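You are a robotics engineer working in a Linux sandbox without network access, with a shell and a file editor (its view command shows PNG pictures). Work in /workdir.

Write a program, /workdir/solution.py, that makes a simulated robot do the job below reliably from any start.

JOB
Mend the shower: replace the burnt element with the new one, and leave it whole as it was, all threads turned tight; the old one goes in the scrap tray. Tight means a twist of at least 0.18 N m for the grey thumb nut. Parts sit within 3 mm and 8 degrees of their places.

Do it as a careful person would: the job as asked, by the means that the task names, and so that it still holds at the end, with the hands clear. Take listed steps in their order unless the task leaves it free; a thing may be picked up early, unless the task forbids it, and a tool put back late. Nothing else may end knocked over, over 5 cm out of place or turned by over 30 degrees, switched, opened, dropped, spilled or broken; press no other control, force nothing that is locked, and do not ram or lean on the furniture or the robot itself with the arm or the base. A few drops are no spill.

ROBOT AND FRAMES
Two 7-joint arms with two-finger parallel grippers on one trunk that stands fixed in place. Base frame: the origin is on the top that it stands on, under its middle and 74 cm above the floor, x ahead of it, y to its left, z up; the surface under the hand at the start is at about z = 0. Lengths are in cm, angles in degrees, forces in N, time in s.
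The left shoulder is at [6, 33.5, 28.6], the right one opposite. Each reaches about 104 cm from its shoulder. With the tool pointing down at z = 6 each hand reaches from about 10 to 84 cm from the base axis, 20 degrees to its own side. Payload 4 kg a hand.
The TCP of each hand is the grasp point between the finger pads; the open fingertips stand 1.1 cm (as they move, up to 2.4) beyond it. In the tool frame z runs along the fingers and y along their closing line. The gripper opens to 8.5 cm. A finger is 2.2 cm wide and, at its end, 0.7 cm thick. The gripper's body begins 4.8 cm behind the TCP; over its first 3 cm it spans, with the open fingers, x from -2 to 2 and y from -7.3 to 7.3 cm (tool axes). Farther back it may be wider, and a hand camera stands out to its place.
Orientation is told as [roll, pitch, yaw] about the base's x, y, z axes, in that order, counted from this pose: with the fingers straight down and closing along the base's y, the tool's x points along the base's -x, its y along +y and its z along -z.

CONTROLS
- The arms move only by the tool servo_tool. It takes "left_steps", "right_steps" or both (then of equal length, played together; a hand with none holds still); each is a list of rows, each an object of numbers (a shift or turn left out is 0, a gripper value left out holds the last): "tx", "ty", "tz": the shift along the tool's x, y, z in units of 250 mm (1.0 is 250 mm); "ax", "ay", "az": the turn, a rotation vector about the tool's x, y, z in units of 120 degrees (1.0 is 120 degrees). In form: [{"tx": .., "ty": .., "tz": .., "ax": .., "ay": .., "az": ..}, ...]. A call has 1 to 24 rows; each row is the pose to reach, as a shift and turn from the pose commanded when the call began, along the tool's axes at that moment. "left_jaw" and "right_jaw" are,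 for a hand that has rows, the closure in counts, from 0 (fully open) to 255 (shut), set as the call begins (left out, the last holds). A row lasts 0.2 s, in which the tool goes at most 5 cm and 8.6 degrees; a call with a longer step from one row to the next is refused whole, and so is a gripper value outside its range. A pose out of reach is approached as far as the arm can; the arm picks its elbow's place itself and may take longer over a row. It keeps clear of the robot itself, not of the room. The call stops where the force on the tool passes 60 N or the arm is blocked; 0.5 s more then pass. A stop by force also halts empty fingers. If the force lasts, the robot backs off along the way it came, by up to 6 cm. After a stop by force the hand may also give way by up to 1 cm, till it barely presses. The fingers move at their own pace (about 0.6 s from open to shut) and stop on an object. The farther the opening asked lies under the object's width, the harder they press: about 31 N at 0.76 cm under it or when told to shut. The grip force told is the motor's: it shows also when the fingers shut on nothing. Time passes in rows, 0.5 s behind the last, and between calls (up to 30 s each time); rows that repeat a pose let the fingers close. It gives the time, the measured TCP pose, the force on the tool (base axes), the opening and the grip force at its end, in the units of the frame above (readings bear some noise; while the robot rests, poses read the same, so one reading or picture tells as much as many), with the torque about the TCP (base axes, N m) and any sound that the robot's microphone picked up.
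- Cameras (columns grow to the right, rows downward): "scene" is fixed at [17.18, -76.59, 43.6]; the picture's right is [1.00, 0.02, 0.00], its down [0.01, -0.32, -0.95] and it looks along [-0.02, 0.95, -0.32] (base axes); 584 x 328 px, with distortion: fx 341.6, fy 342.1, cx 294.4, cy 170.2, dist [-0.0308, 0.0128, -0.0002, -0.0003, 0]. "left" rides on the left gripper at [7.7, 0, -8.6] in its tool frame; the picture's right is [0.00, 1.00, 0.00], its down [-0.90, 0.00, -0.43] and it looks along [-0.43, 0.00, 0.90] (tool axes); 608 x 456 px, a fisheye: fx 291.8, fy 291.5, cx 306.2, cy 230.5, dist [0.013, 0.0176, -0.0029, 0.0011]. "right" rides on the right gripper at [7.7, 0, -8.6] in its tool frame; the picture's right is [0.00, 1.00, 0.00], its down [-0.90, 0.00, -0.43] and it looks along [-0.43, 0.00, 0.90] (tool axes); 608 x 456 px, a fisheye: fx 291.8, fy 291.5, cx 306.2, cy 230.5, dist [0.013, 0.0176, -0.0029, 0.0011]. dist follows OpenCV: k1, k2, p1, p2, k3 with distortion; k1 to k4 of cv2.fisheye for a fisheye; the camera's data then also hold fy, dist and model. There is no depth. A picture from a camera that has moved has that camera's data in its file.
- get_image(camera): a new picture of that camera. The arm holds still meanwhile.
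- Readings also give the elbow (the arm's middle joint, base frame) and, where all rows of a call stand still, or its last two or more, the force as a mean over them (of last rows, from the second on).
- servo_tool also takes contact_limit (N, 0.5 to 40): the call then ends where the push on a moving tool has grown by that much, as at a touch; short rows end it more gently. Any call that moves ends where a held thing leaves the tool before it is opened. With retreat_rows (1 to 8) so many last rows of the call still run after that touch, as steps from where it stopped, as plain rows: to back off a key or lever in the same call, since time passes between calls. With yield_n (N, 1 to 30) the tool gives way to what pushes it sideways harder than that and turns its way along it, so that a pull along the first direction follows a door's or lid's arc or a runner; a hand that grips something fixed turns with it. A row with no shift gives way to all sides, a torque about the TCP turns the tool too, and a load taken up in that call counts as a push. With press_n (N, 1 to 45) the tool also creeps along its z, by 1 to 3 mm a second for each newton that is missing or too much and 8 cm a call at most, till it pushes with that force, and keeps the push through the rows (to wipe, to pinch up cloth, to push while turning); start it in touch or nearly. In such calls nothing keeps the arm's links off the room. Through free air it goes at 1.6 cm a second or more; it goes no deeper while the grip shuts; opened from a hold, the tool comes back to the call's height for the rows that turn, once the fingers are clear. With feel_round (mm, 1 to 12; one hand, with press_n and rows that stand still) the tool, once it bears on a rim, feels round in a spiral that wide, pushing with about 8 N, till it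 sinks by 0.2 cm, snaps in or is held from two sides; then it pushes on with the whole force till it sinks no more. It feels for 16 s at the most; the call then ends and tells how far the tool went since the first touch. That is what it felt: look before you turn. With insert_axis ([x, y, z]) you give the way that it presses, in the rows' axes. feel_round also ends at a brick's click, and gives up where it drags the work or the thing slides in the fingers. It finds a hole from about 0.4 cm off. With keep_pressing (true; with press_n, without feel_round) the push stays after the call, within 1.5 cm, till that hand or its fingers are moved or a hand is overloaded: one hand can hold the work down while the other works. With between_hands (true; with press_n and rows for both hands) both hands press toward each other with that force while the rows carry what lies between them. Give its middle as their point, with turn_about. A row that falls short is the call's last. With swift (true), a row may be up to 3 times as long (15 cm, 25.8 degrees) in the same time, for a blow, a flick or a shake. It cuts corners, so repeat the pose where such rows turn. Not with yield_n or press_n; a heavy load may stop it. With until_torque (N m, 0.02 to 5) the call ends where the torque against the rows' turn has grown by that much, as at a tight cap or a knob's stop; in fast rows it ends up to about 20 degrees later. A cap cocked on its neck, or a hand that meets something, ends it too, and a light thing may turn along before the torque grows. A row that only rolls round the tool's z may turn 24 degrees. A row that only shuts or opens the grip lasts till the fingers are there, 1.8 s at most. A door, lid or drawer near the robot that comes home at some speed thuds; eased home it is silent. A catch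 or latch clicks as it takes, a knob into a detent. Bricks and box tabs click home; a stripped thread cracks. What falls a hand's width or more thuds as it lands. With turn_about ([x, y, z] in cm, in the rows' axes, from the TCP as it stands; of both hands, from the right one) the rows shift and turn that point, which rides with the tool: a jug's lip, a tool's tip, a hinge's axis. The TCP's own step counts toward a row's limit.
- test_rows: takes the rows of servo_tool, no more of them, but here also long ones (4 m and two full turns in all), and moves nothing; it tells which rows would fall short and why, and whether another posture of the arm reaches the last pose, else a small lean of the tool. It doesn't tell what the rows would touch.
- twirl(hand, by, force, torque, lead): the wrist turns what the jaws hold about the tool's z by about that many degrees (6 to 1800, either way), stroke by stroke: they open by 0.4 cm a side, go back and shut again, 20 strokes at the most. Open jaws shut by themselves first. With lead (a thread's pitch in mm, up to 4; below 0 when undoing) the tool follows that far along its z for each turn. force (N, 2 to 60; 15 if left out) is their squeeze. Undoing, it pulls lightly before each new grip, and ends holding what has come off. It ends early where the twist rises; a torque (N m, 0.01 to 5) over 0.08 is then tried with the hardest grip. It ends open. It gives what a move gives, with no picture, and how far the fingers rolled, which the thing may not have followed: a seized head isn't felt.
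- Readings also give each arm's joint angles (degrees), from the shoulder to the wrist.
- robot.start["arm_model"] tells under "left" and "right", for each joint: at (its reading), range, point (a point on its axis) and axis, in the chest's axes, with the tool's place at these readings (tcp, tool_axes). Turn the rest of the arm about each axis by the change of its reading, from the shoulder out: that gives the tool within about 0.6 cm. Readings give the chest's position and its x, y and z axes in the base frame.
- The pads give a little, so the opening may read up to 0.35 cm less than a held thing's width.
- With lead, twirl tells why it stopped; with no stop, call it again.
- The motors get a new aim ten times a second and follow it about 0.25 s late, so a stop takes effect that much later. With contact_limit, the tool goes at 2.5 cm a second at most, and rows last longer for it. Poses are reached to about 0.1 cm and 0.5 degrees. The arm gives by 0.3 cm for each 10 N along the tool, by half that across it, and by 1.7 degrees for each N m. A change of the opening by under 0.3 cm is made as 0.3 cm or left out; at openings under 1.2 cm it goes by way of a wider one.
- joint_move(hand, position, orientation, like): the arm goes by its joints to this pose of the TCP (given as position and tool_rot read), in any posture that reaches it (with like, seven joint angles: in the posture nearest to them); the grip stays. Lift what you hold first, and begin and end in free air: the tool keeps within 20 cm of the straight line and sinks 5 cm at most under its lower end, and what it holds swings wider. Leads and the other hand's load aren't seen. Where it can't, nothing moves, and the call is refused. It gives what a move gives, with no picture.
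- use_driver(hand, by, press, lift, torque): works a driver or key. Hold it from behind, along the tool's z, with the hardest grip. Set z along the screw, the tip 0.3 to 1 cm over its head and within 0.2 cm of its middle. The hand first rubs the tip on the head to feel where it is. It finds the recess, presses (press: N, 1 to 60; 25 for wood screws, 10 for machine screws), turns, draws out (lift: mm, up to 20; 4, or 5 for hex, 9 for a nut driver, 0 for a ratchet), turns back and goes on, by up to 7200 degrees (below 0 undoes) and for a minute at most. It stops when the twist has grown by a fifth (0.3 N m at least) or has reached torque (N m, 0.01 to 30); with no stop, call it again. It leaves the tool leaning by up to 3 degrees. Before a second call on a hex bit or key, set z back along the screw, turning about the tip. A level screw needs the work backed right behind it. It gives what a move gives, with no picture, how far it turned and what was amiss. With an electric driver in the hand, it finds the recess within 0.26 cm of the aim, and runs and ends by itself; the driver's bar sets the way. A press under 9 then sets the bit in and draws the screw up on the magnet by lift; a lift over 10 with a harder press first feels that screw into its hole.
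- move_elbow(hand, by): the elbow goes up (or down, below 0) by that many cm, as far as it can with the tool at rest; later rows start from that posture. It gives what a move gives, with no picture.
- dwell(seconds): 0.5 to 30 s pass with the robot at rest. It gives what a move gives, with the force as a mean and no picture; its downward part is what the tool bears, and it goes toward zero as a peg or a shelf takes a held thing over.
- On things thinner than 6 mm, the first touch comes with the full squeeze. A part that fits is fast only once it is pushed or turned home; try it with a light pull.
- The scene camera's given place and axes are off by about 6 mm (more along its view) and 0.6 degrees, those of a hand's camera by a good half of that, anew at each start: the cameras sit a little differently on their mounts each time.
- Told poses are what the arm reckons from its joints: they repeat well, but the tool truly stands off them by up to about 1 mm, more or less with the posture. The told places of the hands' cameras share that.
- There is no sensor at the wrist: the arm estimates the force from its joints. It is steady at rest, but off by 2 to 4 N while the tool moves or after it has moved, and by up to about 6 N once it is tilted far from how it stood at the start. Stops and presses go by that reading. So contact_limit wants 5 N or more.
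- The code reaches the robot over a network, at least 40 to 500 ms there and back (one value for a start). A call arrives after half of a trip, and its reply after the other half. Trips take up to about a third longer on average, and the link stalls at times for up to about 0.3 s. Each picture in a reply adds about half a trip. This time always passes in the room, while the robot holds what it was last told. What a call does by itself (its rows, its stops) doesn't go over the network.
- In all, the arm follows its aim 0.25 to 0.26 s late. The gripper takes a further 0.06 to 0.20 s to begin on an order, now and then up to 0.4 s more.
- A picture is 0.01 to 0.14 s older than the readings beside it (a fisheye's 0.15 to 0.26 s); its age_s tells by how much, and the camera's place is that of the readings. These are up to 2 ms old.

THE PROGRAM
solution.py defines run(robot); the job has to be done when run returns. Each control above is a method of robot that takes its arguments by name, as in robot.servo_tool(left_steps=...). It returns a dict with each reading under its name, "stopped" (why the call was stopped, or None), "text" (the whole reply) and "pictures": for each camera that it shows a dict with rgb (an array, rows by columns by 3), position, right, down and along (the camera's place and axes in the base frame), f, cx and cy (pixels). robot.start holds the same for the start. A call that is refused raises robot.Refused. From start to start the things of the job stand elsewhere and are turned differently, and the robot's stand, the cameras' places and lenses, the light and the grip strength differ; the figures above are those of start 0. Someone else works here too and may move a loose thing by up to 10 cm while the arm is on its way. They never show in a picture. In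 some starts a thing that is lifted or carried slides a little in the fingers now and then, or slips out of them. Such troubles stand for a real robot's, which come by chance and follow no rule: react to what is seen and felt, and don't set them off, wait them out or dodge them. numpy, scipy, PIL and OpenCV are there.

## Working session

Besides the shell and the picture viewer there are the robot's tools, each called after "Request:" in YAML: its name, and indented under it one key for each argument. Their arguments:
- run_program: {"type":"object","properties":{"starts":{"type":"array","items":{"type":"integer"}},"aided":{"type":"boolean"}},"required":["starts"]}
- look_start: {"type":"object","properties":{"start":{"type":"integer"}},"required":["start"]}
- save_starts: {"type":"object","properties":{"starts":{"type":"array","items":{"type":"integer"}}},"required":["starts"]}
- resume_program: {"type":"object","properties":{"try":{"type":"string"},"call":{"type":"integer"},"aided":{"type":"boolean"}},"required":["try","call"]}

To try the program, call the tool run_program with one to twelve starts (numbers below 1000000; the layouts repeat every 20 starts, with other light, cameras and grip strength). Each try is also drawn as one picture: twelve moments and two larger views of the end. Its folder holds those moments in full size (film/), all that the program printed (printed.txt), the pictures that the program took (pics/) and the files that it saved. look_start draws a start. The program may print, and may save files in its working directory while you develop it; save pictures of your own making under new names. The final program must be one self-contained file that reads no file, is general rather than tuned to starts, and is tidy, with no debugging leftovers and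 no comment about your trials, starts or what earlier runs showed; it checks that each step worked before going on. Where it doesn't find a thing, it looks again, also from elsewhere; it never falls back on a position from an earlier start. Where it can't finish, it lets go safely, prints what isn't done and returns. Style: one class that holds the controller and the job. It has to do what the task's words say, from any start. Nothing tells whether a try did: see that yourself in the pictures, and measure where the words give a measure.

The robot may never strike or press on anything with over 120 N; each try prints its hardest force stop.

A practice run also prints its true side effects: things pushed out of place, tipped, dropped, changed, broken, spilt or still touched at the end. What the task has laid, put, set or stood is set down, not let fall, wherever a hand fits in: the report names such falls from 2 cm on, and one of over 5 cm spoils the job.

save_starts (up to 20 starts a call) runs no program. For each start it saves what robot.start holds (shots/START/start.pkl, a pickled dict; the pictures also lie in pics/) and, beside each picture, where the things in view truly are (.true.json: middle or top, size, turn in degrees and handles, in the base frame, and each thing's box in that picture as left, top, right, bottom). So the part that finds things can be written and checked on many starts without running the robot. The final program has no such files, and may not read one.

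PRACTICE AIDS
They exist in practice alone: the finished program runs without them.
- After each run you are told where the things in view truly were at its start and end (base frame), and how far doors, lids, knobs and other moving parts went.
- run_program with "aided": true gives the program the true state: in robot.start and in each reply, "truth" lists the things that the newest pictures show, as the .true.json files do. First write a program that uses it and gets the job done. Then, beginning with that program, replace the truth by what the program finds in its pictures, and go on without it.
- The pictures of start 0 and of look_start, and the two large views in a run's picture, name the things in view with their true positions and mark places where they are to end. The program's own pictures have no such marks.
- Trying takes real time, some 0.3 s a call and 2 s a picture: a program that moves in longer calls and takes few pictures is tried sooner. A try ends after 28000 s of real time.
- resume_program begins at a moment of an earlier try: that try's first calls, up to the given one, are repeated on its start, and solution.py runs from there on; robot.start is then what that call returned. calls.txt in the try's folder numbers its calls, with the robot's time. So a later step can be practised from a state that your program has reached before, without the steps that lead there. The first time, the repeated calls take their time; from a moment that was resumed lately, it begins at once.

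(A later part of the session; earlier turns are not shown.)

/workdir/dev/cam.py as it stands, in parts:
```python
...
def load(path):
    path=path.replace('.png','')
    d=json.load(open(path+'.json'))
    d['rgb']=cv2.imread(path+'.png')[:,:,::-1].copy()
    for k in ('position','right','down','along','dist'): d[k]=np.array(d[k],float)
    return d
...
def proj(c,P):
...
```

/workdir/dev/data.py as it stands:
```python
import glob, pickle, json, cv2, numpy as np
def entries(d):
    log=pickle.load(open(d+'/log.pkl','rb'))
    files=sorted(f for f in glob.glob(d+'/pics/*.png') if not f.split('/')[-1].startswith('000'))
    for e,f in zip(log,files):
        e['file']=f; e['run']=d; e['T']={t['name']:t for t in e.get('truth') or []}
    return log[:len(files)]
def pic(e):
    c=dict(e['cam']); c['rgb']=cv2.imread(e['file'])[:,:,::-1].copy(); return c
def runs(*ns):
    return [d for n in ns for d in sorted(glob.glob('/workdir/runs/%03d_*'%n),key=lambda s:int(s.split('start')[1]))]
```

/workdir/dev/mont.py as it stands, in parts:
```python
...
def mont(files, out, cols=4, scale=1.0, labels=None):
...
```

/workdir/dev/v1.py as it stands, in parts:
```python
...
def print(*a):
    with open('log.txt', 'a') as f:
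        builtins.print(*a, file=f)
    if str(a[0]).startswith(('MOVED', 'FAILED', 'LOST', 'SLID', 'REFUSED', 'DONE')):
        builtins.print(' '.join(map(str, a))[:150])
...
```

```bash
cd /workdir && cat > /tmp/b.py <<'E'
import sys; sys.path.insert(0,'dev')
from calib1 import *; from mont import mont
import glob
d='/workdir/runs/017_start16'
log=pickle.load(open(d+'/log.pkl','rb')); files=sorted(glob.glob(d+'/pics/*.png'))[-len(log):]; print(len(log),files[0])
ims=[];L=[]
for e,f in zip(log,files):
    e['file']=f; c=pic(e); T={t['name']:t for t in e['truth']}
    if e['tag']=='end': P=[28.2,19.5,1.9]; s=90
    elif e['tag'] in('ring down',): P=T['red sealing ring']['centre']; s=180
    elif e['tag'] in('bare chamber','ring 0','lifted'): P=T['red sealing ring' if e['tag']!='bare chamber' else 'blue heating chamber']['centre']; s=180
    else: continue
    u,v=proj(c,P); im=cv2.getRectSubPix(c['rgb'][:,:,::-1].copy(),(s,s),(float(u),float(v)))
    ims.append(cv2.resize(im,(450,450),interpolation=cv2.INTER_CUBIC)); L.append(e['tag'])
mont(ims,'pics/m1.png',4,1.0,L)
for d in runs(15,16):
    E=entries(d); e=[e for e in E if e['tag']=='fitted blue heating chamber']
    if e: T=e[-1]['T']; print(d[-11:],np.round(np.array(T['red sealing ring']['centre'])-E[3]['T']['shower rose']['centre'],1),np.round(np.array(T['blue heating chamber']['centre'])-E[3]['T']['shower rose']['centre'],1))
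E
python /tmp/b.py
```

```text
14 /workdir/runs/017_start16/pics/174_right.png
/015_start1 [-0.1  0.1  0.9] [ 0.   0.  -1.9]
/015_start3 [-0.1  0.1  0.9] [ 0.   0.  -1.9]
/015_start4 [-0.1  0.1  0.9] [ 0.   0.  -1.9]
/015_start7 [-0.1  0.1  0.9] [ 0.   0.  -1.9]
015_start11 [ 0.1 -0.1  0.9] [ 0.   0.  -1.9]
015_start12 [0.  0.  0.9] [ 0.   0.  -1.9]
015_start13 [-0.1  0.   0.9] [ 0.   0.  -1.9]
015_start17 [ 0.  -0.1  0.9] [ 0.   0.  -1.9]
015_start18 [-0.1  0.   0.9] [ 0.   0.  -1.9]
/016_start2 [0.  0.  0.9] [ 0.   0.  -1.9]
/016_start8 [0.1 0.  0.9] [ 0.   0.  -1.9]
016_start20 [0.  0.  0.9] [ 0.   0.  -1.9]
016_start25 [-0.1  0.   0.9] [ 0.   0.  -1.9]
016_start26 [ 0.  -0.1  0.9] [ 0.   0.  -1.9]
016_start29 [0.1 0.  0.9] [ 0.   0.  -1.9]
016_start30 [0.1 0.  0.9] [ 0.   0.  -1.9]
016_start34 [-0.1  0.   0.9] [ 0.   0.  -1.9]
016_start35 [ 0.1 -0.1  0.9] [ 0.   0.  -1.9]
016_start39 [ 0.1 -0.1  0.9] [ 0.   0.  -1.9]
016_start41 [0.1 0.  0.9] [ 0.   0.  -1.9]
```

View /workdir/pics/m1.png

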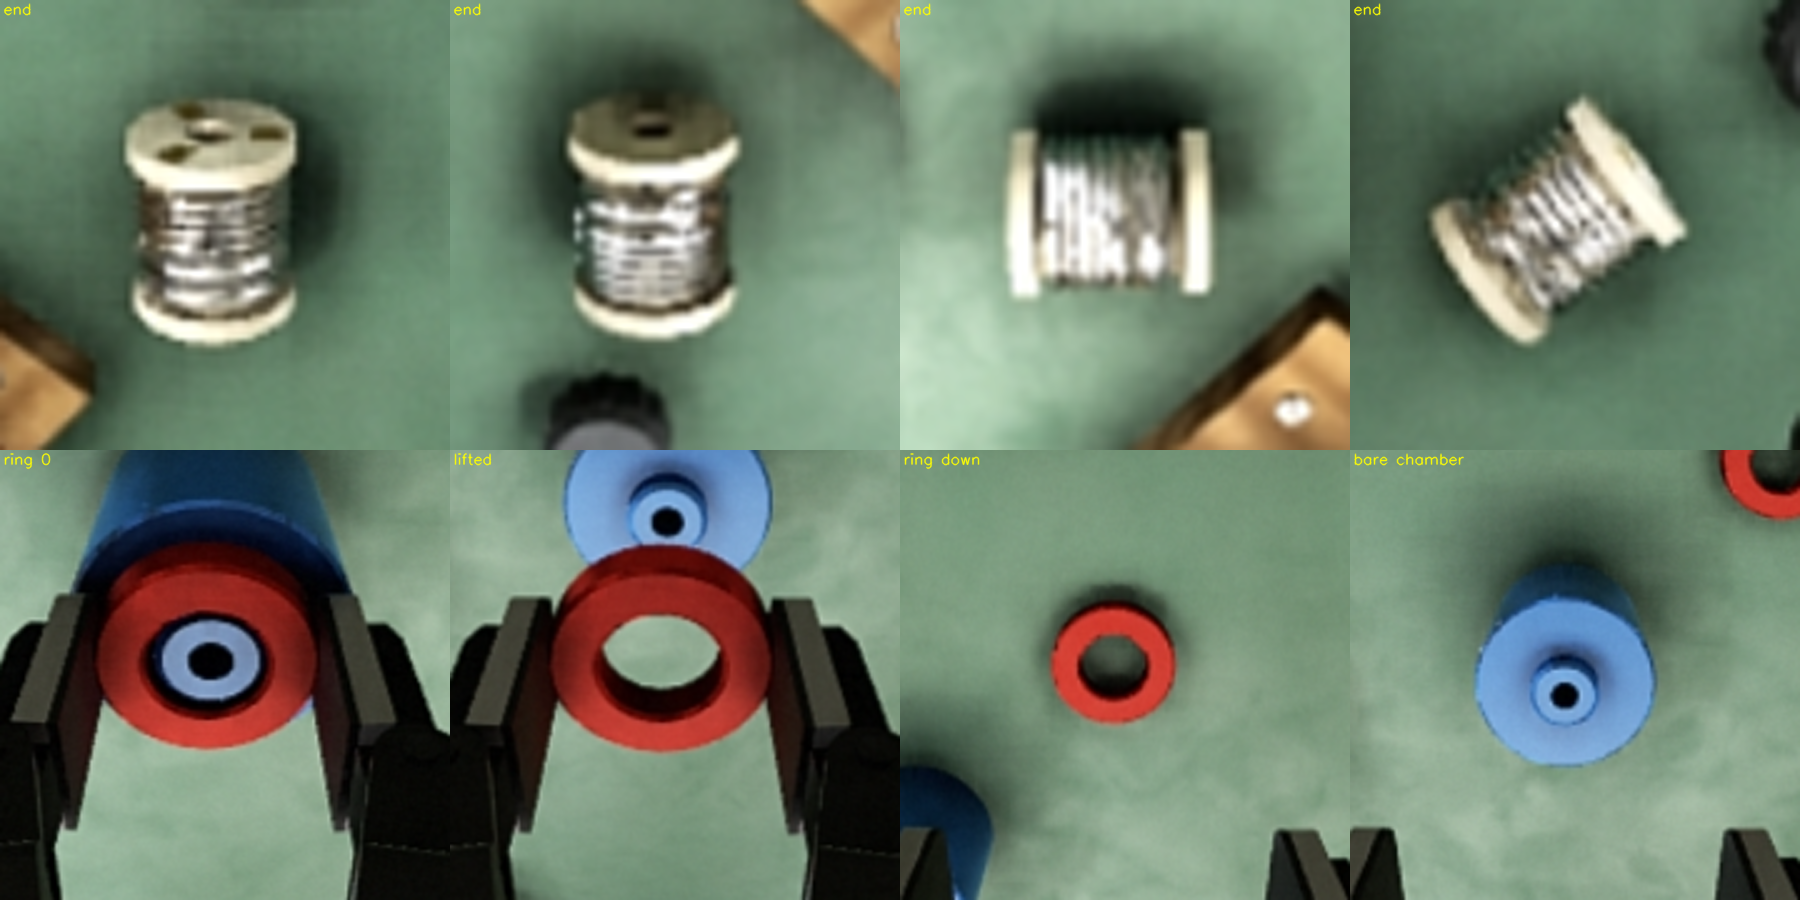

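```bash
cd /workdir && grep -h -m3 -E "snap|pop|thud|left the tool" runs/016_start16/log.txt runs/016_start2/log.txt | cut -c1-330; python - <<'E'
import pickle
s=pickle.load(open('shots/0/start.pkl','rb')); print(s.keys()); print(s['arm_model']['right']); print({k:(v if k!='rgb' else v.shape) for k,v in s['pictures']['right'].items()})
E
grep -h "twirl\|tight" runs/015_start1/log.txt runs/015_start1/printed.txt 2>/dev/null | cut -c1-260 | head -20
```

```text
  441.2    ! servo_tool [21.52, 4.94, 14.52] [0.0, 0.3, -112.0] F [0.2, 0.8, 0.9] gap 3.77 J [49, 28, -25, 107, 15, 49, -14] pop   ([21.5, 4.9, 12.0], 0, -90.0)
  480.1    ! servo_tool [31.85, 15.9, 12.89] [-0.4, 0.3, -119.9] F [1.8, -1.2, 1.1] gap 0.0 J [50, 44, -22, 78, 17, 61, -14]  stopped in row 4 (right hand): the held thing left the tool; the commanded pose is now the measured one  ([28.2, 19.6, 2.0], 88, 66.0)
  480.1 stopped [31.85, 15.9, 12.89] [-0.4, 0.3, -119.9] F [1.8, -1.2, 1.1] gap 0.0 J [50, 44, -22, 78, 17, 61, -14]  stopped in row 4 (right hand): the held thing left the tool; the commanded pose is now the measured one  ([28.2, 19.5, 1.9], 90, 42.0)
  419.9    ! servo_tool [21.51, 5.0, 14.66] [-0.1, -0.1, -112.2] F [1.3, 0.3, -1.9] gap 3.76 J [37, 33, -44, 106, 28, 53, -27] pop   ([21.5, 5.0, 12.0], 0, -90.0)
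  475.3    ! servo_tool [21.44, 5.07, 12.57] [0.1, -0.1, -56.9] F [0.6, -1.0, -1.3] gap 3.8 J [31, 40, -57, 107, 42, 56, 16] snap stopped in row 8 (right hand): the force on the tool changed by as much as was asked; the commanded pose now lies on the row's line, as far along as the tool got  ([21.5, 5.0, 10.0], 0, 150.0)
  475.3 press [21.44, 5.07, 12.57] [0.1, -0.1, -56.9] F [0.6, -1.0, -1.3] gap 3.8 J [31, 40, -57, 107, 42, 56, 16] snap stopped in row 8 (right hand): the force on the tool changed by as much as was asked; the commanded pose now lies on the row's line, as far along as the tool got  ([21.5, 5.0, 10.0], 0, 150.0)
dict_keys(['stopped', 'text', 'clock', 'left_position', 'left_tool_rot', 'left_ft_force', 'left_wrist_torque', 'left_finger_gap', 'left_finger_force', 'left_joint angles', 'left_elbow', 'right_position', 'right_tool_rot', 'right_ft_force', 'right_wrist_torque', 'right_finger_gap', 'right_finger_force', 'right_joint angles', 'right_elbow', 'chest position', 'chest axes', 'pictures', 'arm_model'])
{'at': [35.7, 27.15, -3.54, 61.13, 1.62, 91.76, 141.19], 'range': [[-175.0, 175.0], [-126.0, 126.0], [-175.0, 175.0], [2.0, 145.0], [-175.0, 175.0], [-117.0, 117.0], [-175.0, 175.0]], 'point': [[6.0, -33.0, -12.83], [6.31, -33.44, 0.0], [14.48, -28.35, 18.72], [21.88, -22.25, 37.46], [37.71, -8.7, 38.12], [45.95, -2.06, 38.45], [45.95, -2.04, 21.7]], 'axis': [[0.0, 0.0, 1.0], [-0.5835, 0.8121, 0.0], [-0.3706, -0.2663, -0.8898], [-0.627, 0.7785, 0.0282], [-0.779, -0.6263, -0.0309], [-0.6266, 0.7793, -0.0001], [-0.0002, 0.0001, 1.0]], 'slides': [False, False, False, False, False, False, False], 'tcp': [45.95, -2.04, 7.5], 'tool_axes': [[-1.0, 0.0001, -0.0002], [0.0001, 1.0, -0.0001], [0.0002, -0.0001, -1.0]]}
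{'position': array([38.3 , -2.13, 44.64]), 'right': array([0.0018, 1.    , 0.0011]), 'down': array([ 0.9031, -0.0021,  0.4293]), 'along': array([ 4.293e-01,  2.000e-04, -9.031e-01]), 'f': 291.8, 'cx': 306.2, 'cy': 230.5, 'fy': 291.5, 'dist': array([ 0.013 ,  0.0176, -0.0029,  0.0011]), 'model': 'fisheye', 'age_s': 0.154, 'rgb': (456, 608, 3)}
  121.6 twirl [21.57, 5.02, 18.42] [-0.7, -0.1, -22.0] F [1.3, -0.9, 0.5] gap 5.0 J [33, 31, -51, 102, 27, 61, 64]    ([21.5, 5.0, 16.8], 0, -94.0)
  183.5 twirl [21.48, 5.04, 18.67] [-0.1, 0.5, 107.7] F [1.8, -0.1, 0.3] gap 5.0 J [22, 50, -83, 102, 51, 78, 170]    ([21.5, 5.0, 17.0], 0, -146.0)
  255.5 twirl [21.48, 4.98, 19.02] [-0.6, -0.1, 107.9] F [1.2, 0.2, -0.5] gap 4.88 J [22, 50, -84, 102, 52, 78, 170]    ([21.5, 5.0, 17.3], 0, -147.0)
  275.3    ! twirl [21.43, 5.03, 19.5] [-0.6, -0.2, 107.8] F [1.4, -1.7, 1.3] gap 3.28 J [22, 51, -86, 102, 52, 79, 169]  it has come off its thread and is still held  
  275.3 twirl [21.43, 5.03, 19.5] [-0.6, -0.2, 107.8] F [1.4, -1.7, 1.3] gap 3.28 J [22, 51, -86, 102, 52, 79, 169]  it has come off its thread and is still held  ([21.4, 5.0, 17.8], 1, 33.0)
```

Create /workdir/dev/main.py:
```python
"""Mend the shower: take it apart, swap the burnt element for the new one and close it again.

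The right arm does the work and looks through its own camera. Lengths are in cm, angles in degrees.
"""
from collections import namedtuple
from functools import partial

import cv2
import numpy as np
from scipy.ndimage import binary_opening, distance_transform_edt, map_coordinates
from scipy.optimize import least_squares
from scipy.spatial.transform import Rotation

Pose = namedtuple('Pose', 'p R')
View = namedtuple('View', 'tool rgb clear')  # clear: the pixels that the hand and its load don't cover
Load = namedtuple('Load', 'part hold lean')  # hold: the part's pose in the tool frame
Block = namedtuple('Block', 'x y yaw half_u half_v radius bottom top')  # an upright box with rounded corners

# Every part is round, with its origin in the middle of its foot. profile: (radius, height) from foot to top;
# circles: radii of the edges on its top face; width: where it is gripped; grip: the TCP's height above its foot;
# seat, touch: its foot's height when fitted, and when it meets the rod off centre.
Part = namedtuple('Part', 'name colour profile circles width grip seat touch')
NUT = Part('thumb nut', 'grey', ((1.7, 0), (1.7, 1.5), (1.4, 1.9)), (1.415,), 3.3, 2.6, 15.6, 16.8)
ROSE = Part('rose', 'plain', ((6.3, 0), (6.0, 4.9), (1.6, 6.3)), (0.38, 1.55), 3.15, 7.45, 9.3, 12.1)
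RING = Part('sealing ring', 'red', ((2.0, 0), (2.0, 1.0)), (1.12, 2.0), 4.0, 2.5, 12.8, 13.6)
CHAMBER = Part('heating chamber', 'blue', ((2.7, 0), (2.7, 5.4), (1.2, 6.2)), (0.38, 0.88), 5.35, 5.2, 7.4, 11.6)
OLD = Part('burnt element', 'dark', ((1.9, 0), (1.9, 4.4)), (0.5, 1.92), 3.75, 4.8, 7.8, 16.8)
NEW = OLD._replace(name='new element', colour='plain')

SHOWER = ((4.5, 0), (6.3, 3.5), (6.0, 9.2))  # profile of the closed shower, from SHOWER_FOOT up
SHOWER_FOOT, ROSE_FACE, ROD_TIP, PITCH_MM = 5.0, 14.2, 16.8, 1.25
JET_RINGS = np.array([2.277, 3.143, 4.008, 4.874])  # the rose's jets lie on these circles
BOARD, TRAY, TRAY_FLOOR = (15.0, 17.0, 1.5), (13.0, 10.0, 3.0), 0.4
UNKNOWN_HEIGHT = 30.0  # taken for whatever else stands on the table

UPPER_ARM, FOREARM, HAND = 42.08, 31.43, 30.95
MAST = [Block(0, 0, 0, 0, 0, 5.0, 0, 8), Block(-1.5, 0, 0, 8.8, 2.9, 0, 7.5, 10.6), Block(-3, 0, 0, 2, 0, 2.2, 0, 60)]
PLAY = 1.8  # the open fingers stand this much wider than a part
TIP_BACK, TIP_OVER = -30, 60  # a part gripped at the one lean and set down at the other makes a quarter turn
STATIONS = (((24, -2, 0), (32, -30, 180), (28, 18, 210)), ((42, 4, 200), (42, -24, 150), (22, 30, 260)))  # x, y, yaw

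UP = np.array([0.0, 0.0, 1.0])
DOWN = np.diag([-1.0, 1.0, -1.0])


def turn(axes, degrees):
    return Rotation.from_euler(axes, degrees, degrees=True).as_matrix()


def pointing(yaw, lean=0.0):
    """Axes of a tool that points down; a positive lean raises its camera."""
    return turn('yz', [lean, yaw]) @ DOWN


def compose(a, b):
    return Pose(a.p + a.R @ b.p, a.R @ b.R)


def inverse(pose):
    return Pose(-pose.R.T @ pose.p, pose.R.T)


def shifted(pose, by):
    return Pose(pose.p + by, pose.R)


def drawn_back(pose, distance):
    return shifted(pose, -distance * pose.R[:, 2])


def standing(xy, z=0.0, yaw=0.0):
    return Pose(np.array([xy[0], xy[1], z], float), turn('z', yaw))


def placed(pose, points):
    return pose.p + points @ pose.R.T


def wrap(degrees, period=360.0):
    return (degrees + period / 2) % period - period / 2


def yaw_of(R):
    return np.degrees(np.arctan2(-R[0, 1], R[1, 1]))


def bearing(vector):
    return np.degrees(np.arctan2(vector[1], vector[0]))


def ramp(values, zero, one):
    return np.clip((values - zero) / (one - zero), 0, 1)


def circle(count):
    angles = np.arange(count) * 2 * np.pi / count
    return np.stack([np.cos(angles), np.sin(angles), np.zeros(count)], 1)


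def grid(xs, ys):
    return np.stack(np.meshgrid(xs, ys, indexing='ij'), -1).reshape(-1, 2)


def patch(half, step):
    ticks = np.arange(-half, half + step / 2, step)
    return grid(ticks, ticks)


def lathe(profile):
    return np.concatenate([radius * circle(16) + z * UP for radius, z in profile])


def cuboid(size):
    return np.array([(x, y, z) for x in (-0.5, 0.5) for y in (-0.5, 0.5) for z in (0, 1)]) * size


def height(part):
    return part.profile[-1][1]


def middle(part, pose):
    return pose.p + height(part) / 2 * pose.R[:, 2]


def upright(pose):
    return pose.R[2, 2] > 0.7


def tip_reach(gap):
    """How far the fingertips stand beyond the TCP at this opening."""
    return np.sqrt(5.75 ** 2 - (gap / 2 - 0.55) ** 2) - 3.3


def fingertips(gap):
    return np.array([(x, y * gap / 2, tip_reach(gap)) for x in (1.1, -1.1) for y in (-1, 1)])


def hand_balls(gap):
    """Centres and radii of balls that cover the hand and its camera, in the tool frame."""
    side = [(gap / 2 + 0.3, tip_reach(gap) - 0.9, 1.0), (gap / 2 + 0.7, -0.8, 1.3), (gap / 2 + 1.4, -3.2, 1.7),
            (5.2, -6.4, 2.1), (2.5, -6.6, 2.1)]
    body = [(0, -11.5, 4.0), (7.9, -9.8, 2.6), (-3.5, -11, 2.3), (0, -16, 4.6), (4.5, -17, 4.0), (0, -23, 4.8), (0, -31, 6.0)]
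    balls = np.array([(0, s * y, z, r) for y, z, r in side for s in (-1, 1)] + [(x, 0, z, r) for x, z, r in body])
    return balls[:, :3], balls[:, 3]


def beside(points, blocks):
    """Level distance of each point from each block, negative within its outline."""
    x, y, yaw, half_u, half_v, radius = np.array(blocks, float).T[:6]
    along = (points[:, :1] - x + 1j * (points[:, 1:2] - y)) * np.exp(-1j * np.radians(yaw))
    return box_distance(abs(along.real) - half_u, abs(along.imag) - half_v) - radius


def box_distance(a, b):
    return np.hypot(np.maximum(a, 0), np.maximum(b, 0)) + np.minimum(np.maximum(a, b), 0)


def read(image, pixels):
    """Values of a float image at these pixels; 0.5 outside it."""
    lookup = pixels.reshape(len(pixels), -1, 2).astype(np.float32)
    values = cv2.remap(image, lookup, None, cv2.INTER_LINEAR, borderValue=(0.5, 0.5, 0.5))
    return values.reshape(*pixels.shape[:-1], *image.shape[2:])


def colour_map(view, colour):
    """How well each pixel fits a colour, from 0 to 1, judged against the green table; 0.5 where it is hidden."""
    light = np.log(cv2.GaussianBlur(view.rgb, (0, 0), 0.8) + 8)
    tint = light[..., ::2] - light[..., 1:2]
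    green = view.clear & (tint.mean(2) < -0.1) & (tint.max(2) < 0.02)
    usual = np.median(tint[green], 0)
    red, blue = np.moveaxis((tint - usual) / -usual.mean() - 1, 2, 0)  # -1 on the table, 0 on anything white
    bright = light[..., 1] - np.median(light[..., 1][green])
    table = ramp(np.maximum(red, blue), -0.15, -0.45)
    wood = ramp(np.minimum(red, -blue - 0.6), 0.2, 0.5)
    plain = (1 - table) * (1 - wood)
    maps = {'table': table, 'wood': wood, 'plain': plain, 'red': ramp(red, 2.5, 3.5),
            'blue': np.maximum(ramp(blue - red, 1.5, 2.5), ramp(red, 2.5, 3.5)),
            'grey': plain * ramp(bright, 0.35, 0.1) * ramp(np.hypot(red, blue), 2.0, 1.2),
            'dark': (1 - table) * ramp(bright, -0.1, -0.4)}
    return np.where(view.clear, maps[colour], 0.5).astype(np.float32)


def dark_dots(rgb):
    """Pixel positions of small round dark spots on a light ground."""
    grey = rgb.mean(2)
    depth = cv2.GaussianBlur(grey, (0, 0), 3.0) - cv2.GaussianBlur(grey, (0, 0), 1.2)
    peaks = (depth == cv2.dilate(depth, np.ones((5, 5), np.uint8))) & (depth > 4) & (cv2.blur(grey, (9, 9)) > 80)
    v, u = np.array(np.nonzero(peaks[1:-1, 1:-1])) + 1
    uu = 2 * depth[v, u] - depth[v, u + 1] - depth[v, u - 1] + 1e-6
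    vv = 2 * depth[v, u] - depth[v + 1, u] - depth[v - 1, u] + 1e-6
    uv = (depth[v + 1, u + 1] + depth[v - 1, u - 1] - depth[v + 1, u - 1] - depth[v - 1, u + 1]) / 4
    dots = np.stack([u + (depth[v, u + 1] - depth[v, u - 1]) / (2 * uu), v + (depth[v + 1, u] - depth[v - 1, u]) / (2 * vv)], 1)
    return dots[uu * vv - uv ** 2 > 0.2 * (uu + vv) ** 2]


class ShowerRepair:
    """The controller and the job.

    A step raises InterruptedError when its part has left the fingers, and RuntimeError when it can't go on.
    """

    def __init__(self, robot):
        self.robot = robot
        self.state = robot.start
        chest = np.array(robot.start['chest position'])
        self.shoulders = {hand: chest + [*robot.start['arm_model'][hand]['point'][0][:2], 0] for hand in ('left', 'right')}
        camera = robot.start['pictures']['right']
        self.focal, self.centre = np.array([camera['f'], camera['fy']]), np.array([camera['cx'], camera['cy']])
        self.distortion = [*camera['dist'][::-1], 1.0]
        axes = Rotation.from_matrix(np.array([camera['right'], camera['down'], camera['along']]).T).as_matrix()
        self.mount = compose(inverse(self.tool()), Pose(np.array(camera['position']), axes))
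        self.rod = self.board = self.tray = self.contacts = None
        self.open_table = None  # for each cell of the table, its distance from anything unknown
        self.stack = [OLD, CHAMBER, RING, ROSE, NUT]  # what is on the rod
        self.places = {}  # poses of the loose parts
        self.unsure = {NEW}  # loose parts that have to be looked over before they are gripped
        self.spoilt = []  # spots at which a part could not be set down
        self.load = None
        self.sounds = ''

    # The arm

    def call(self, control, **arguments):
        self.state = getattr(self.robot, control)(**arguments)
        self.sounds += str(self.state.get('heard', ''))
        stopped = self.state['stopped'] or ''
        if self.load and ('left the tool' in stopped or not self.grips(self.load.part)):
            raise InterruptedError
        return stopped

    def grips(self, part):
        return abs(self.state['right_finger_gap'] - part.width) < 0.7

    def jaws(self, gap):
        self.call('servo_tool', right_steps=[{}], right_jaw=int(np.clip(round(255 * (1 - gap / 8.5)), 0, 255)))

    def release(self, play=PLAY):
        part, self.load = self.load.part, None
        self.jaws(part.width + play)

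    def tool(self):
        return Pose(np.array(self.state['right_position']), turn('xyz', self.state['right_tool_rot']) @ DOWN)

    def posture(self, pose, hand='right'):
        """Joint angles that reach a pose with the elbow up."""
        side = 1 if hand == 'right' else -1
        wrist = pose.p - HAND * pose.R[:, 2] - self.shoulders[hand]
        elbow = np.arccos(np.clip((wrist @ wrist - UPPER_ARM ** 2 - FOREARM ** 2) / (2 * UPPER_ARM * FOREARM), -1, 1))
        lift = np.arctan2(np.hypot(*wrist[:2]), wrist[2]) - np.arctan2(FOREARM * np.sin(elbow), UPPER_ARM + FOREARM * np.cos(elbow))
        swing, lift, elbow = bearing(wrist), np.degrees(lift), np.degrees(elbow)
        rest = turn('yz', [lift + elbow, swing]).T @ pose.R @ turn('z', 180)
        twist, bend, roll = Rotation.from_matrix(rest).as_euler('ZYZ', degrees=True)
        return np.array([side * swing, lift, 0.0, elbow, -side * twist, bend, -side * roll])

    def reaches(self, pose):
        elbow, twist, bend, roll = self.posture(pose)[3:]
        return 18 < elbow < 141 and abs(twist) < 80 and 15 < bend < 114 and abs(roll) < 150

    def rolled(self, point, roll=0.0, lean=0.0):
        """The tool at a point, with its last joint turned about this far from the middle of its range."""
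        return Pose(np.array(point, float), pointing(bearing(self.shoulders['right'] - point) + roll, lean))

    def above(self, pose, z):
        """The pose at height z, drawn in toward the shoulder as far as the arm needs."""
        pose = shifted(pose, (z - pose.p[2]) * UP)
        inward = (self.shoulders['right'] - pose.p) * [1, 1, 0]
        for _ in range(30):
            if self.posture(pose)[3] < 22:
                pose = shifted(pose, inward / np.linalg.norm(inward))
        return pose

    def path(self, start, goal, step=3.5):
        """Poses along a straight line, turning the way that the wrist has room for."""
        first, last = self.posture(start), self.posture(goal)
        roll = self.state['right_joint angles'][6]
        expected = last[0] - first[0] + last[6] - roll - wrap(first[6] - roll)
        spin = expected + wrap(yaw_of(goal.R) - yaw_of(start.R) - expected)
        lean = Rotation.from_matrix(start.R.T @ turn('z', -spin) @ goal.R).as_rotvec()
        rows = max(np.linalg.norm(goal.p - start.p) / step, (abs(spin) + np.degrees(np.linalg.norm(lean))) / 7.5, 1)
        paces = np.ones(int(np.ceil(rows)))
        if step > 1:
            paces = np.r_[0.5, paces[1:], 0.5]
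        return [Pose(start.p + share * (goal.p - start.p),
                     turn('z', share * spin) @ start.R @ Rotation.from_rotvec(share * lean).as_matrix())
                for share in np.cumsum(paces) / paces.sum()]

    def follow(self, poses, **options):
        """Servo through poses; tells whether the tool was stopped on the way."""
        for chunk in np.array_split(np.arange(len(poses)), -(-len(poses) // 22)):
            rows = []
            for index in chunk:
                step = compose(inverse(self.tool()), poses[index])
                values = [*step.p / 25, *Rotation.from_matrix(step.R).as_rotvec(degrees=True) / 120]
                rows.append(dict(zip(('tx', 'ty', 'tz', 'ax', 'ay', 'az'), map(float, values))))
            if self.call('servo_tool', right_steps=rows, **options):
                return True
            if np.linalg.norm(self.tool().p - poses[chunk[-1]].p) > 1.0:
                break
        return False

    def move(self, goal, step=3.5):
        for _ in range(3):
            if self.follow(self.path(self.tool(), goal, step)):
                raise RuntimeError('the arm was stopped: ' + self.state['stopped'])
            miss = compose(inverse(self.tool()), goal)
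            if np.linalg.norm(miss.p) < 0.6 and Rotation.from_matrix(miss.R).magnitude() < 0.05:
                return
            self.call('move_elbow', hand='right', by=25)
        raise RuntimeError('the arm does not reach a pose that it needs')

    def settle(self, goal):
        for _ in range(4):
            self.move(goal, step=1.5)
            if np.linalg.norm((self.tool().p - goal.p)[:2]) < 0.04:
                return

    def lower(self, depth, force, step=0.3):
        """Go down by depth at most; tells whether the tool met something with this force."""
        return self.follow(self.path(self.tool(), shifted(self.tool(), -depth * UP), step), contact_limit=force)

    def rise(self, z):
        if self.tool().p[2] < z - 0.3:
            self.move(self.above(self.tool(), z))

    def swing(self, hand, goal):
        self.call('joint_move', hand=hand, position=goal.p.tolist(), like=self.posture(goal, hand).tolist(),
                  orientation=Rotation.from_matrix(goal.R @ DOWN).as_euler('xyz', degrees=True).tolist())

    # The room

    def supports(self):
        """Level surfaces above the table on which a part can lie."""
        blocks = [Block(*self.board.p[:2], yaw_of(self.board.R), BOARD[0] / 2, BOARD[1] / 2, 0, 0, BOARD[2]),
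                  Block(*self.tray.p[:2], yaw_of(self.tray.R), TRAY[0] / 2, TRAY[1] / 2, 0, 0, TRAY_FLOOR)]
        return blocks + [Block(*self.rod, 0, 0, 0, 6.3, 0, ROSE_FACE if ROSE in self.stack else ROSE.seat)]

    def ground(self, spots):
        blocks = self.supports()
        return ((beside(spots, blocks) < 0) * [block.top for block in blocks]).max(1)

    def obstacles(self, but=None):
        blocks = MAST + self.supports() + [Block(*shoulder[:2], 0, 0, 0, 6.0, 0, 45) for shoulder in self.shoulders.values()]
        blocks += [Block(*self.rod, 0, 0, 0, 0.8, 0, ROD_TIP), Block(*self.rod, yaw_of(self.board.R), 9, 1.2, 0, 0, 8)]
        blocks += [Block(*self.rod, 0, 0, 0, min(part.width / 2, 2.7), 0, part.seat + height(part)) for part in self.stack]
        for u, v in ((1, 0), (-1, 0), (0, 1), (0, -1)):
            wall = placed(self.tray, np.array([u, v, 0]) * TRAY / 2)
            blocks.append(Block(*wall[:2], yaw_of(self.tray.R), abs(v) * TRAY[0] / 2, abs(u) * TRAY[1] / 2, 0.15, 0, TRAY[2]))
        for part, pose in self.places.items():
            if part is not but:
                centre, points = middle(part, pose), placed(pose, lathe(part.profile))
                blocks.append(Block(*centre[:2], 0, 0, 0, np.hypot(*(points - centre).T[:2]).max(), 0, points[:, 2].max()))
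        return np.array(blocks, float)

    def beside_unknown(self, points):
        return map_coordinates(self.open_table, (points[:, :2] + [0, 70]).T, order=1, mode='nearest')

    def distance(self, points, blocks):
        """Distance of each point from the nearest block or unknown thing."""
        z = points[:, 2:]
        known = box_distance(beside(points, blocks), np.maximum(z - blocks[:, 7], blocks[:, 6] - z)).min(1)
        return np.minimum(known, box_distance(self.beside_unknown(points), z[:, 0] - UNKNOWN_HEIGHT))

    def clearance(self, poses, gap, blocks):
        centres, radii = hand_balls(gap)
        return min((self.distance(placed(pose, centres), blocks) - radii).min() for pose in poses)

    def choose(self, options, gap, but=None):
        """Of options (cost, pose, ...), the best by its cost and by the room that the hand has on its way in."""
        blocks, best, least = self.obstacles(but), None, np.inf
        for option in sorted(options, key=lambda option: option[0]):
            way = [drawn_back(option[1], distance) for distance in (0, 4, 8, 12)]
            if option[0] < least and all(map(self.reaches, way)):
                room = self.clearance(way, gap, blocks)
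                cost = option[0] + abs(self.posture(way[0])[6]) / 200 + max(3 - room, 0) + 2 * max(1 - room, 0)
                if cost < least:
                    best, least = option, cost
        if best is None:
            raise RuntimeError('a place is out of reach')
        return best

    def travel(self, goal):
        """Go to a pose by way of the lowest height at which hand and load pass everything."""
        start, blocks, gap = self.tool(), self.obstacles(), self.state['right_finger_gap']
        wanted = min(2.0, self.clearance([self.above(pose, 40) for pose in (start, goal)], gap, blocks))
        for z in np.arange(min(start.p[2], goal.p[2]), 40):
            way = [self.above(pose, max(z, pose.p[2])) for pose in (start, goal)]
            poses = way[:1] + self.path(*way, step=2.0)
            room = self.clearance(poses, gap, blocks[blocks[:, 7] < 40])
            if self.load:
                shape = placed(self.load.hold, lathe(self.load.part.profile))
                room = min(room, self.distance(np.concatenate([placed(pose, shape) for pose in poses]), blocks).min())
            if room >= wanted:
                break
        self.rise(z)
        if z > goal.p[2] + 0.3:
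            self.move(way[1])
        self.move(goal)

    # The camera

    def look(self):
        self.call('dwell', seconds=0.5)
        rgb = self.robot.get_image(camera='right')['pictures']['right']['rgb'].astype(np.float32)
        view = View(self.tool(), rgb, np.zeros(rgb.shape[:2], bool))
        tips = self.project(view, placed(view.tool, fingertips(self.state['right_finger_gap'])))
        v, u = np.indices(view.clear.shape)
        between_fingers = (u > tips[2, 0] + 3) & (u < tips[3, 0] - 3) & (v < self.centre[1] + 0.5 * self.focal[1])
        in_lens = np.hypot(u - self.centre[0], v - self.centre[1]) < 1.14 * self.focal[0]
        clear = (in_lens & (between_fingers | (v < tips[0, 1] - 4))).astype(np.uint8)
        if self.load:
            outline = self.project(view, placed(self.held(), lathe(self.load.part.profile)))
            cv2.fillConvexPoly(clear, cv2.convexHull(outline.astype(np.int32)), 0)
        return view._replace(clear=clear > 0)

    def project(self, view, points):
        camera = compose(view.tool, self.mount)
        seen = (points - camera.p) @ camera.R
        off_axis = np.hypot(seen[..., 0], seen[..., 1]) + 1e-9
        angle = np.arctan2(off_axis, seen[..., 2])
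        return seen[..., :2] * (angle * np.polyval(self.distortion, angle ** 2) / off_axis)[..., None] * self.focal + self.centre

    def on_level(self, camera, pixels, z):
        """Where the rays through these pixels meet the level z."""
        flat = (pixels - self.centre) / self.focal
        bent, angles = np.hypot(*flat.T) + 1e-9, np.linspace(0, 1.5, 300)
        angle = np.interp(bent, angles * np.polyval(self.distortion, angles ** 2), angles)
        rays = np.column_stack([flat * (np.sin(angle) / bent)[:, None], np.cos(angle)]) @ camera.R.T
        return camera.p[:2] + rays[:, :2] * (z - camera.p[2]) / rays[:, 2:]

    def outline_score(self, view, colours, bodies, margin):
        """For each convex body, how much better the colour fits just inside its outline than just outside."""
        ways = circle(24)[:, :2]
        corners = self.project(view, bodies)
        centres = corners.mean(1, keepdims=True)
        extent = ((corners - centres) @ ways.T).max(1)
        reach = (extent[:, None] / np.maximum(ways @ ways.T, 1e-3)).min(2)
        rings = np.array([0.65, 1 - margin, 1 + margin, 1.25])
        values = read(colours, centres[:, None] + (rings[:, None] * reach[:, None])[..., None] * ways)
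        return values.mean(2) @ [0.5, 0.5, -0.5, -0.5]

    def search(self, views, colour, shape, spots, level, axes=(np.eye(3),)):
        """The score and pose of a shape that rests at one of the spots, turned as one of the axes, or nearly so.

        level gives the height of the ground at spots. The two views that show the shape best count.
        """
        maps = [colour_map(view, colour) for view in views]
        size = np.ptp(shape[:, 0])
        for margin, step, angle in ((0.15, size / 12, 5.0), (0.08, size / 40, 2.0), (0.05, 0, 0)):
            found = []
            for R in axes:
                body = shape @ R.T
                origins = np.column_stack([spots, level(spots)]) - [*body.mean(0)[:2], body[:, 2].min()]
                scores = [self.outline_score(view, colours, origins[:, None] + body, margin) for view, colours in zip(views, maps)]
                scores = np.sort(scores, 0)[-2:].mean(0)
                found.append((scores.max(), spots[scores.argmax()], Pose(origins[scores.argmax()], R)))
            score, spot, pose = max(found, key=lambda entry: entry[0])
            spots = spot + step * patch(3, 1)
            axes = [turn('z', k * angle) @ pose.R for k in (range(-2, 3) if len(axes) > 1 else [0])]
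        return score, pose

    def free_spots(self, part, centre=None, reach=None):
        """Spots at which a part could be lying: on the whole table, or within reach of a centre."""
        step = part.profile[0][0] / 2
        spots = grid(np.arange(-6, 68, step), np.arange(-62, 62, step)) if centre is None else centre[:2] + patch(reach, step)
        points = np.column_stack([spots, self.ground(spots) + 1])
        blocks = self.obstacles(part)
        taken = (beside(points, blocks) < 0.3) & (blocks[:, 6] < points[:, 2:]) & (blocks[:, 7] > points[:, 2:])
        return spots[~taken.any(1)]

    def on_face(self, view, part, pose, points):
        """Colours at points that are given from the middle of a part's top face."""
        return read(np.sqrt(view.rgb), self.project(view, placed(pose, points + height(part) * UP)))

    def face_scores(self, view, part, pose, shifts, width):
        """For each shift of a part, how sharply the edges of its top face show where they should."""
        edges = np.array([[(radius + side * width) * circle(48) for radius in part.circles] for side in (-1, 1)])
        colours = self.on_face(view, part, pose, (shifts @ pose.R)[:, None, None, None] + edges)
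        return np.sqrt(np.linalg.norm(colours[:, 0] - colours[:, 1], axis=-1)).mean((1, 2))

    def fit_face(self, view, part, pose, plane=np.eye(3)[:2], reach=0.7):
        """The score and pose of a part, shifted within a plane to where its top face is seen."""
        for half, step, width in ((reach, 0.07, 0.08), (0.08, 0.016, 0.05)):
            shifts = patch(half, step) @ plane
            scores = self.face_scores(view, part, pose, shifts, width)
            pose = shifted(pose, shifts[scores.argmax()])
        return scores.max(), pose

    def shows_hole(self, view, part, pose):
        inner, outer = self.on_face(view, part, pose, np.array([0.17 * circle(12), 0.68 * circle(12)])).mean(2)
        return np.percentile(inner, 70) < 0.8 * np.percentile(outer, 20)

    def tabs(self, view, part, pose):
        """How plainly an element's three tabs show, from 0 to 1, and its pose turned to point at one of them."""
        ways = circle(90)
        colours = self.on_face(view, part, pose, np.array([radius * ways for radius in (1.15, 1.3, 1.45)])).mean(0)
        odd = np.linalg.norm(colours - np.median(colours, 0), axis=1)
        beat = odd @ (ways[:, 0] + 1j * ways[:, 1]) ** 3 / (odd.sum() + 8)
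        return abs(beat), Pose(pose.p, pose.R @ turn('z', np.degrees(np.angle(beat)) / 3))

    def sight(self, view, part, pose):
        """The part's exact pose, if the view shows it close to this one."""
        if upright(pose) and part is not OLD:
            score, pose = self.fit_face(view, part, pose)
            hole = self.shows_hole(view, part, pose)
            return pose if score > 0.95 and (part is RING or hole != (part is NUT)) else None
        centre = middle(part, pose)
        score, pose = self.search([view], part.colour, lathe(part.profile), centre[:2] + patch(0.6, 0.3), self.ground, [pose.R])
        return pose if score > 0.4 else None

    # Finding things

    def scan(self, stations):
        self.rise(38)
        views = []
        for x, y, yaw in stations:
            self.move(self.above(Pose(np.array([x, y, 0.0]), pointing(yaw)), 39))
            views.append(self.look())
        return views

    def survey(self):
        self.swing('left', Pose(self.shoulders['left'] + [11, 29, 11], pointing(180)))
        self.rise(38)
        self.swing('right', Pose(np.array([*STATIONS[0][0][:2], 39.0]), pointing(STATIONS[0][0][2])))
        views = []
        for stations in STATIONS:
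            views += self.scan(stations)
            close = self.find_shower(views)
            if close and self.find_loose_things(views + close):
                return self.map_table(views + close)
        raise RuntimeError('the shower, the tray or the new element is not to be seen')

    def find_shower(self, views):
        """Find the shower and look at it from all round; gives those views if they bear it out."""
        spots = grid(np.arange(8, 56, 1.5), np.arange(-40, 40, 1.5))
        score, shower = self.search(views, 'plain', lathe(SHOWER), spots, lambda at: np.full(len(at), SHOWER_FOOT))
        if score < 0.4:
            return None
        face, close = np.array([*shower.p[:2], ROSE_FACE]), []
        for roll, lean, *offset in ((120, 0, 5, 0, 13), (60, 0, 4, 5, 12), (0, 0, 7, 0, 13), (-60, 0, 4, -5, 12),
                                    (-120, 0, 3, 0, 9), (-60, -15, 2, 0, 11), (0, 12, 5, 0, 13), (0, 0, 0, 0, 7)):
            pose = self.rolled(face, roll, lean)
            pose = shifted(pose, -pose.R @ offset)
            if not close:
                self.move(self.above(pose, 38))
            self.move(pose)
            close.append(self.look())
        return close if self.calibrate(close, face[:2]) else None

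    def calibrate(self, views, guess):
        """Fit the camera's mount and the rod's place to the circles of jets on the rose."""
        sightings = []
        for view in views:
            pixels = dark_dots(view.rgb)
            points = self.on_level(compose(view.tool, self.mount), pixels, ROSE_FACE)
            near = np.linalg.norm(points - guess, axis=1) < 7
            misses = abs(np.linalg.norm(points[near] - guess - patch(2, 0.05)[:, None], axis=2)[..., None] - JET_RINGS)
            misses = misses[np.exp(-(misses.min(2) / 0.08) ** 2).sum(1).argmax()]
            jets = misses.min(1) < 0.17
            if jets.sum() > 30:
                sightings.append((view.tool, pixels[near][jets], JET_RINGS[misses.argmin(1)[jets]]))
        if len(sightings) < 5:
            return False

        def mount(x):
            return compose(self.mount, Pose(x[2:5], Rotation.from_rotvec(x[5:], degrees=True).as_matrix()))

        def errors(x):
            return np.concatenate([np.linalg.norm(self.on_level(compose(tool, mount(x)), pixels, ROSE_FACE) - x[:2], axis=1) - radii
                                   for tool, pixels, radii in sightings] + [0.05 * x[2:]])

        fit = least_squares(errors, np.r_[guess, np.zeros(6)], loss='soft_l1', f_scale=0.04)
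        if np.median(abs(fit.fun)) > 0.05:
            return False
        self.rod, self.mount = fit.x[:2], mount(fit.x)
        return True

    def find_loose_things(self, views):
        """Find the shower's board, the tray and the new element."""
        turns = [turn('z', yaw) for yaw in range(0, 180, 15)]
        _, board = self.search(views, 'wood', cuboid(BOARD), self.rod[None], lambda at: np.zeros(len(at)), turns)
        self.board = standing(self.rod, 0, yaw_of(board.R))
        if not self.find_tray(views, grid(np.arange(0, 62, 2.0), np.arange(-56, 56, 2.0))):
            return False
        score, self.places[NEW] = self.search(views, NEW.colour, lathe(NEW.profile), self.free_spots(NEW), self.ground)
        return score > 0.45

    def find_tray(self, views, spots):
        spots = spots[np.linalg.norm(spots - self.rod, axis=1) > 12]
        turns = [turn('z', yaw) for yaw in range(0, 180, 15)]
        score, tray = self.search(views, 'plain', cuboid(TRAY), spots, lambda at: np.zeros(len(at)), turns)
        if score > 0.5:
            self.tray = tray
        return score > 0.5

    def map_table(self, views):
        """Whatever no view shows as bare table, and no known thing explains, counts as a tall obstacle."""
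        cells = np.column_stack([grid(np.arange(80.0), np.arange(-70.0, 70)), np.zeros(80 * 140)])
        bare = np.max([read(colour_map(view, 'table'), self.project(view, cells)) for view in views], 0) > 0.6
        known = beside(cells, self.obstacles()).min(1) < 2.5
        unknown = binary_opening((~bare & ~known & (cells[:, 0] > 8)).reshape(80, 140), np.ones((3, 3)))
        self.open_table = distance_transform_edt(~unknown) - distance_transform_edt(unknown) - 0.5

    def look_round(self, point):
        """Views of a point from three sides."""
        views = []
        for side in (-80, 0, 80):
            options = [((rise - 14) / 8 + abs(roll - side) / 20, self.rolled(point + rise * UP, roll))
                       for rise in (14, 19, 24, 30) for roll in range(side - 60, side + 61, 20)]
            options += [(cost + 1, shifted(pose, -6 * pose.R[:, 0])) for cost, pose in options]
            options += [(cost + 2, self.rolled(pose.p, side, 20)) for cost, pose in options]
            self.travel(self.choose(options, self.state['right_finger_gap'])[1])
            views.append(self.look())
        return views

    def seek(self, part):
        """Find out where a loose part is and which way up: first round its last place, then all over the table."""
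        last = self.places.pop(part)
        shape, centre = lathe(part.profile), middle(part, last)
        for stations in (None, *STATIONS):
            views = self.scan(stations) if stations else self.look_round(centre)
            spots = self.free_spots(part) if stations else self.free_spots(part, centre, 16)
            score, pose = self.search(views, part.colour, shape, spots, self.ground, [turn('z', yaw_of(last.R))])
            if score > 0.35:
                if stations or np.linalg.norm((pose.p - centre)[:2]) > 3:
                    views = self.look_round(middle(part, pose))
                pose = self.which_way_up(views, part, pose, last)
                if pose:
                    self.places[part] = pose
                    self.unsure.discard(part)
                    return
        raise RuntimeError('the %s is nowhere to be seen' % part.name)

    def which_way_up(self, views, part, rough, last):
        """The pose of a part that stands, stands on its head or lies near the rough pose; None if none fits."""
        shape, spots = lathe(part.profile), rough.p[:2] + patch(2.0, 0.5)
        on_end, pose = self.search(views, part.colour, shape, spots, self.ground, [rough.R])
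        on_side, lying = self.search(views, part.colour, shape, spots, self.ground,
                                     [turn('yz', [90, yaw]) for yaw in range(0, 360, 20)])
        faces = [(view, self.fit_face(view, part, pose, reach=1.0)[1]) for view in views]
        holed = [(view, face) for view, face in faces if self.shows_hole(view, part, face)]
        inverted = compose(pose, Pose(height(part) * UP, turn('x', 180)))
        if part is NUT and on_end > max(on_side - 0.05, 0.45):
            return inverted if sum(self.shows_hole(view, part, pose) for view in views) > 1 else pose
        if part is NEW and len(holed) > 1:
            plainness, face = max((self.tabs(view, part, face) for view, face in holed), key=lambda seen: seen[0])
            return face if plainness > 0.4 else inverted
        if part in (ROSE, CHAMBER) and len(holed) > 1:
            return holed[0][1]
        if part in (RING, OLD) and on_end > max(on_side, 0.45):
            return pose
        if part is ROSE or on_side < 0.45:
            return None
        if part is not CHAMBER and lying.R[:, 2] @ last.R[:, 2] < 0:  # both ends look alike from above
            return compose(lying, Pose(height(part) * UP, turn('y', 180)))
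        return lying

    def standing_proud(self, part):
        """How far a part on the rod stands above its seat; None if it isn't there."""
        self.travel(self.rolled([*self.rod, 22.5]))
        lifts = np.arange(-0.4, 1.3, 0.04)
        scores = self.face_scores(self.look(), part, standing(self.rod, part.seat), lifts[:, None] * UP, 0.09)
        return lifts[scores.argmax()] if scores.max() > 1.0 else None

    # Handling

    def held(self):
        return compose(self.tool(), self.load.hold)

    def take_hold(self, part, pose, lean=0.0):
        self.load = Load(part, compose(inverse(self.tool()), pose), lean)

    def check_hold(self):
        """Look how the held part lies in the fingers: it may have slid across them or along them."""
        view, pose = self.look(), self.held()
        if upright(pose):
            x, y, z = self.tool().R.T
            planes = np.array([[np.cross(y, UP), y], [z, y]])
            score, pose = max((self.fit_face(view, self.load.part, pose, plane, 1.0) for plane in planes), key=lambda fit: fit[0])
            if score > 0.95:
                self.take_hold(self.load.part, pose, self.load.lean)
        return view

    def grip_options(self, part, pose):
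        """Ways to grip a loose part, as (cost, tool pose, lean); those that set it right cost least."""
        floor = placed(pose, lathe(part.profile))[:, 2].min()
        axis = bearing(pose.R[:, 2])
        if upright(pose):
            ways = [(abs(lean) / 8 + (lean < 0) + 4 * (part is NUT and lean != 0), yaw, lean)
                    for yaw in range(0, 360, 15) for lean in (0, -6, 6, -12, 12, -20, 20, -28, 28)]
        else:
            yaws = (axis, axis + 180) if abs(pose.R[2, 2]) < 0.7 else range(0, 360, 15)
            ways = [(4 * (part is not OLD) + abs(lean) / 8, yaw, lean) for yaw in yaws for lean in (0, -12, 12, 24)]
            ways += [(0, yaw, TIP_BACK) for yaw in yaws if part is not OLD and (pointing(yaw) @ [1, 0, 0]) @ pose.R[:, 2] > -0.7]
        target = pose.p + (part.grip - 1.2) * UP if upright(pose) else middle(part, pose)
        options = []
        for cost, yaw, lean in ways:
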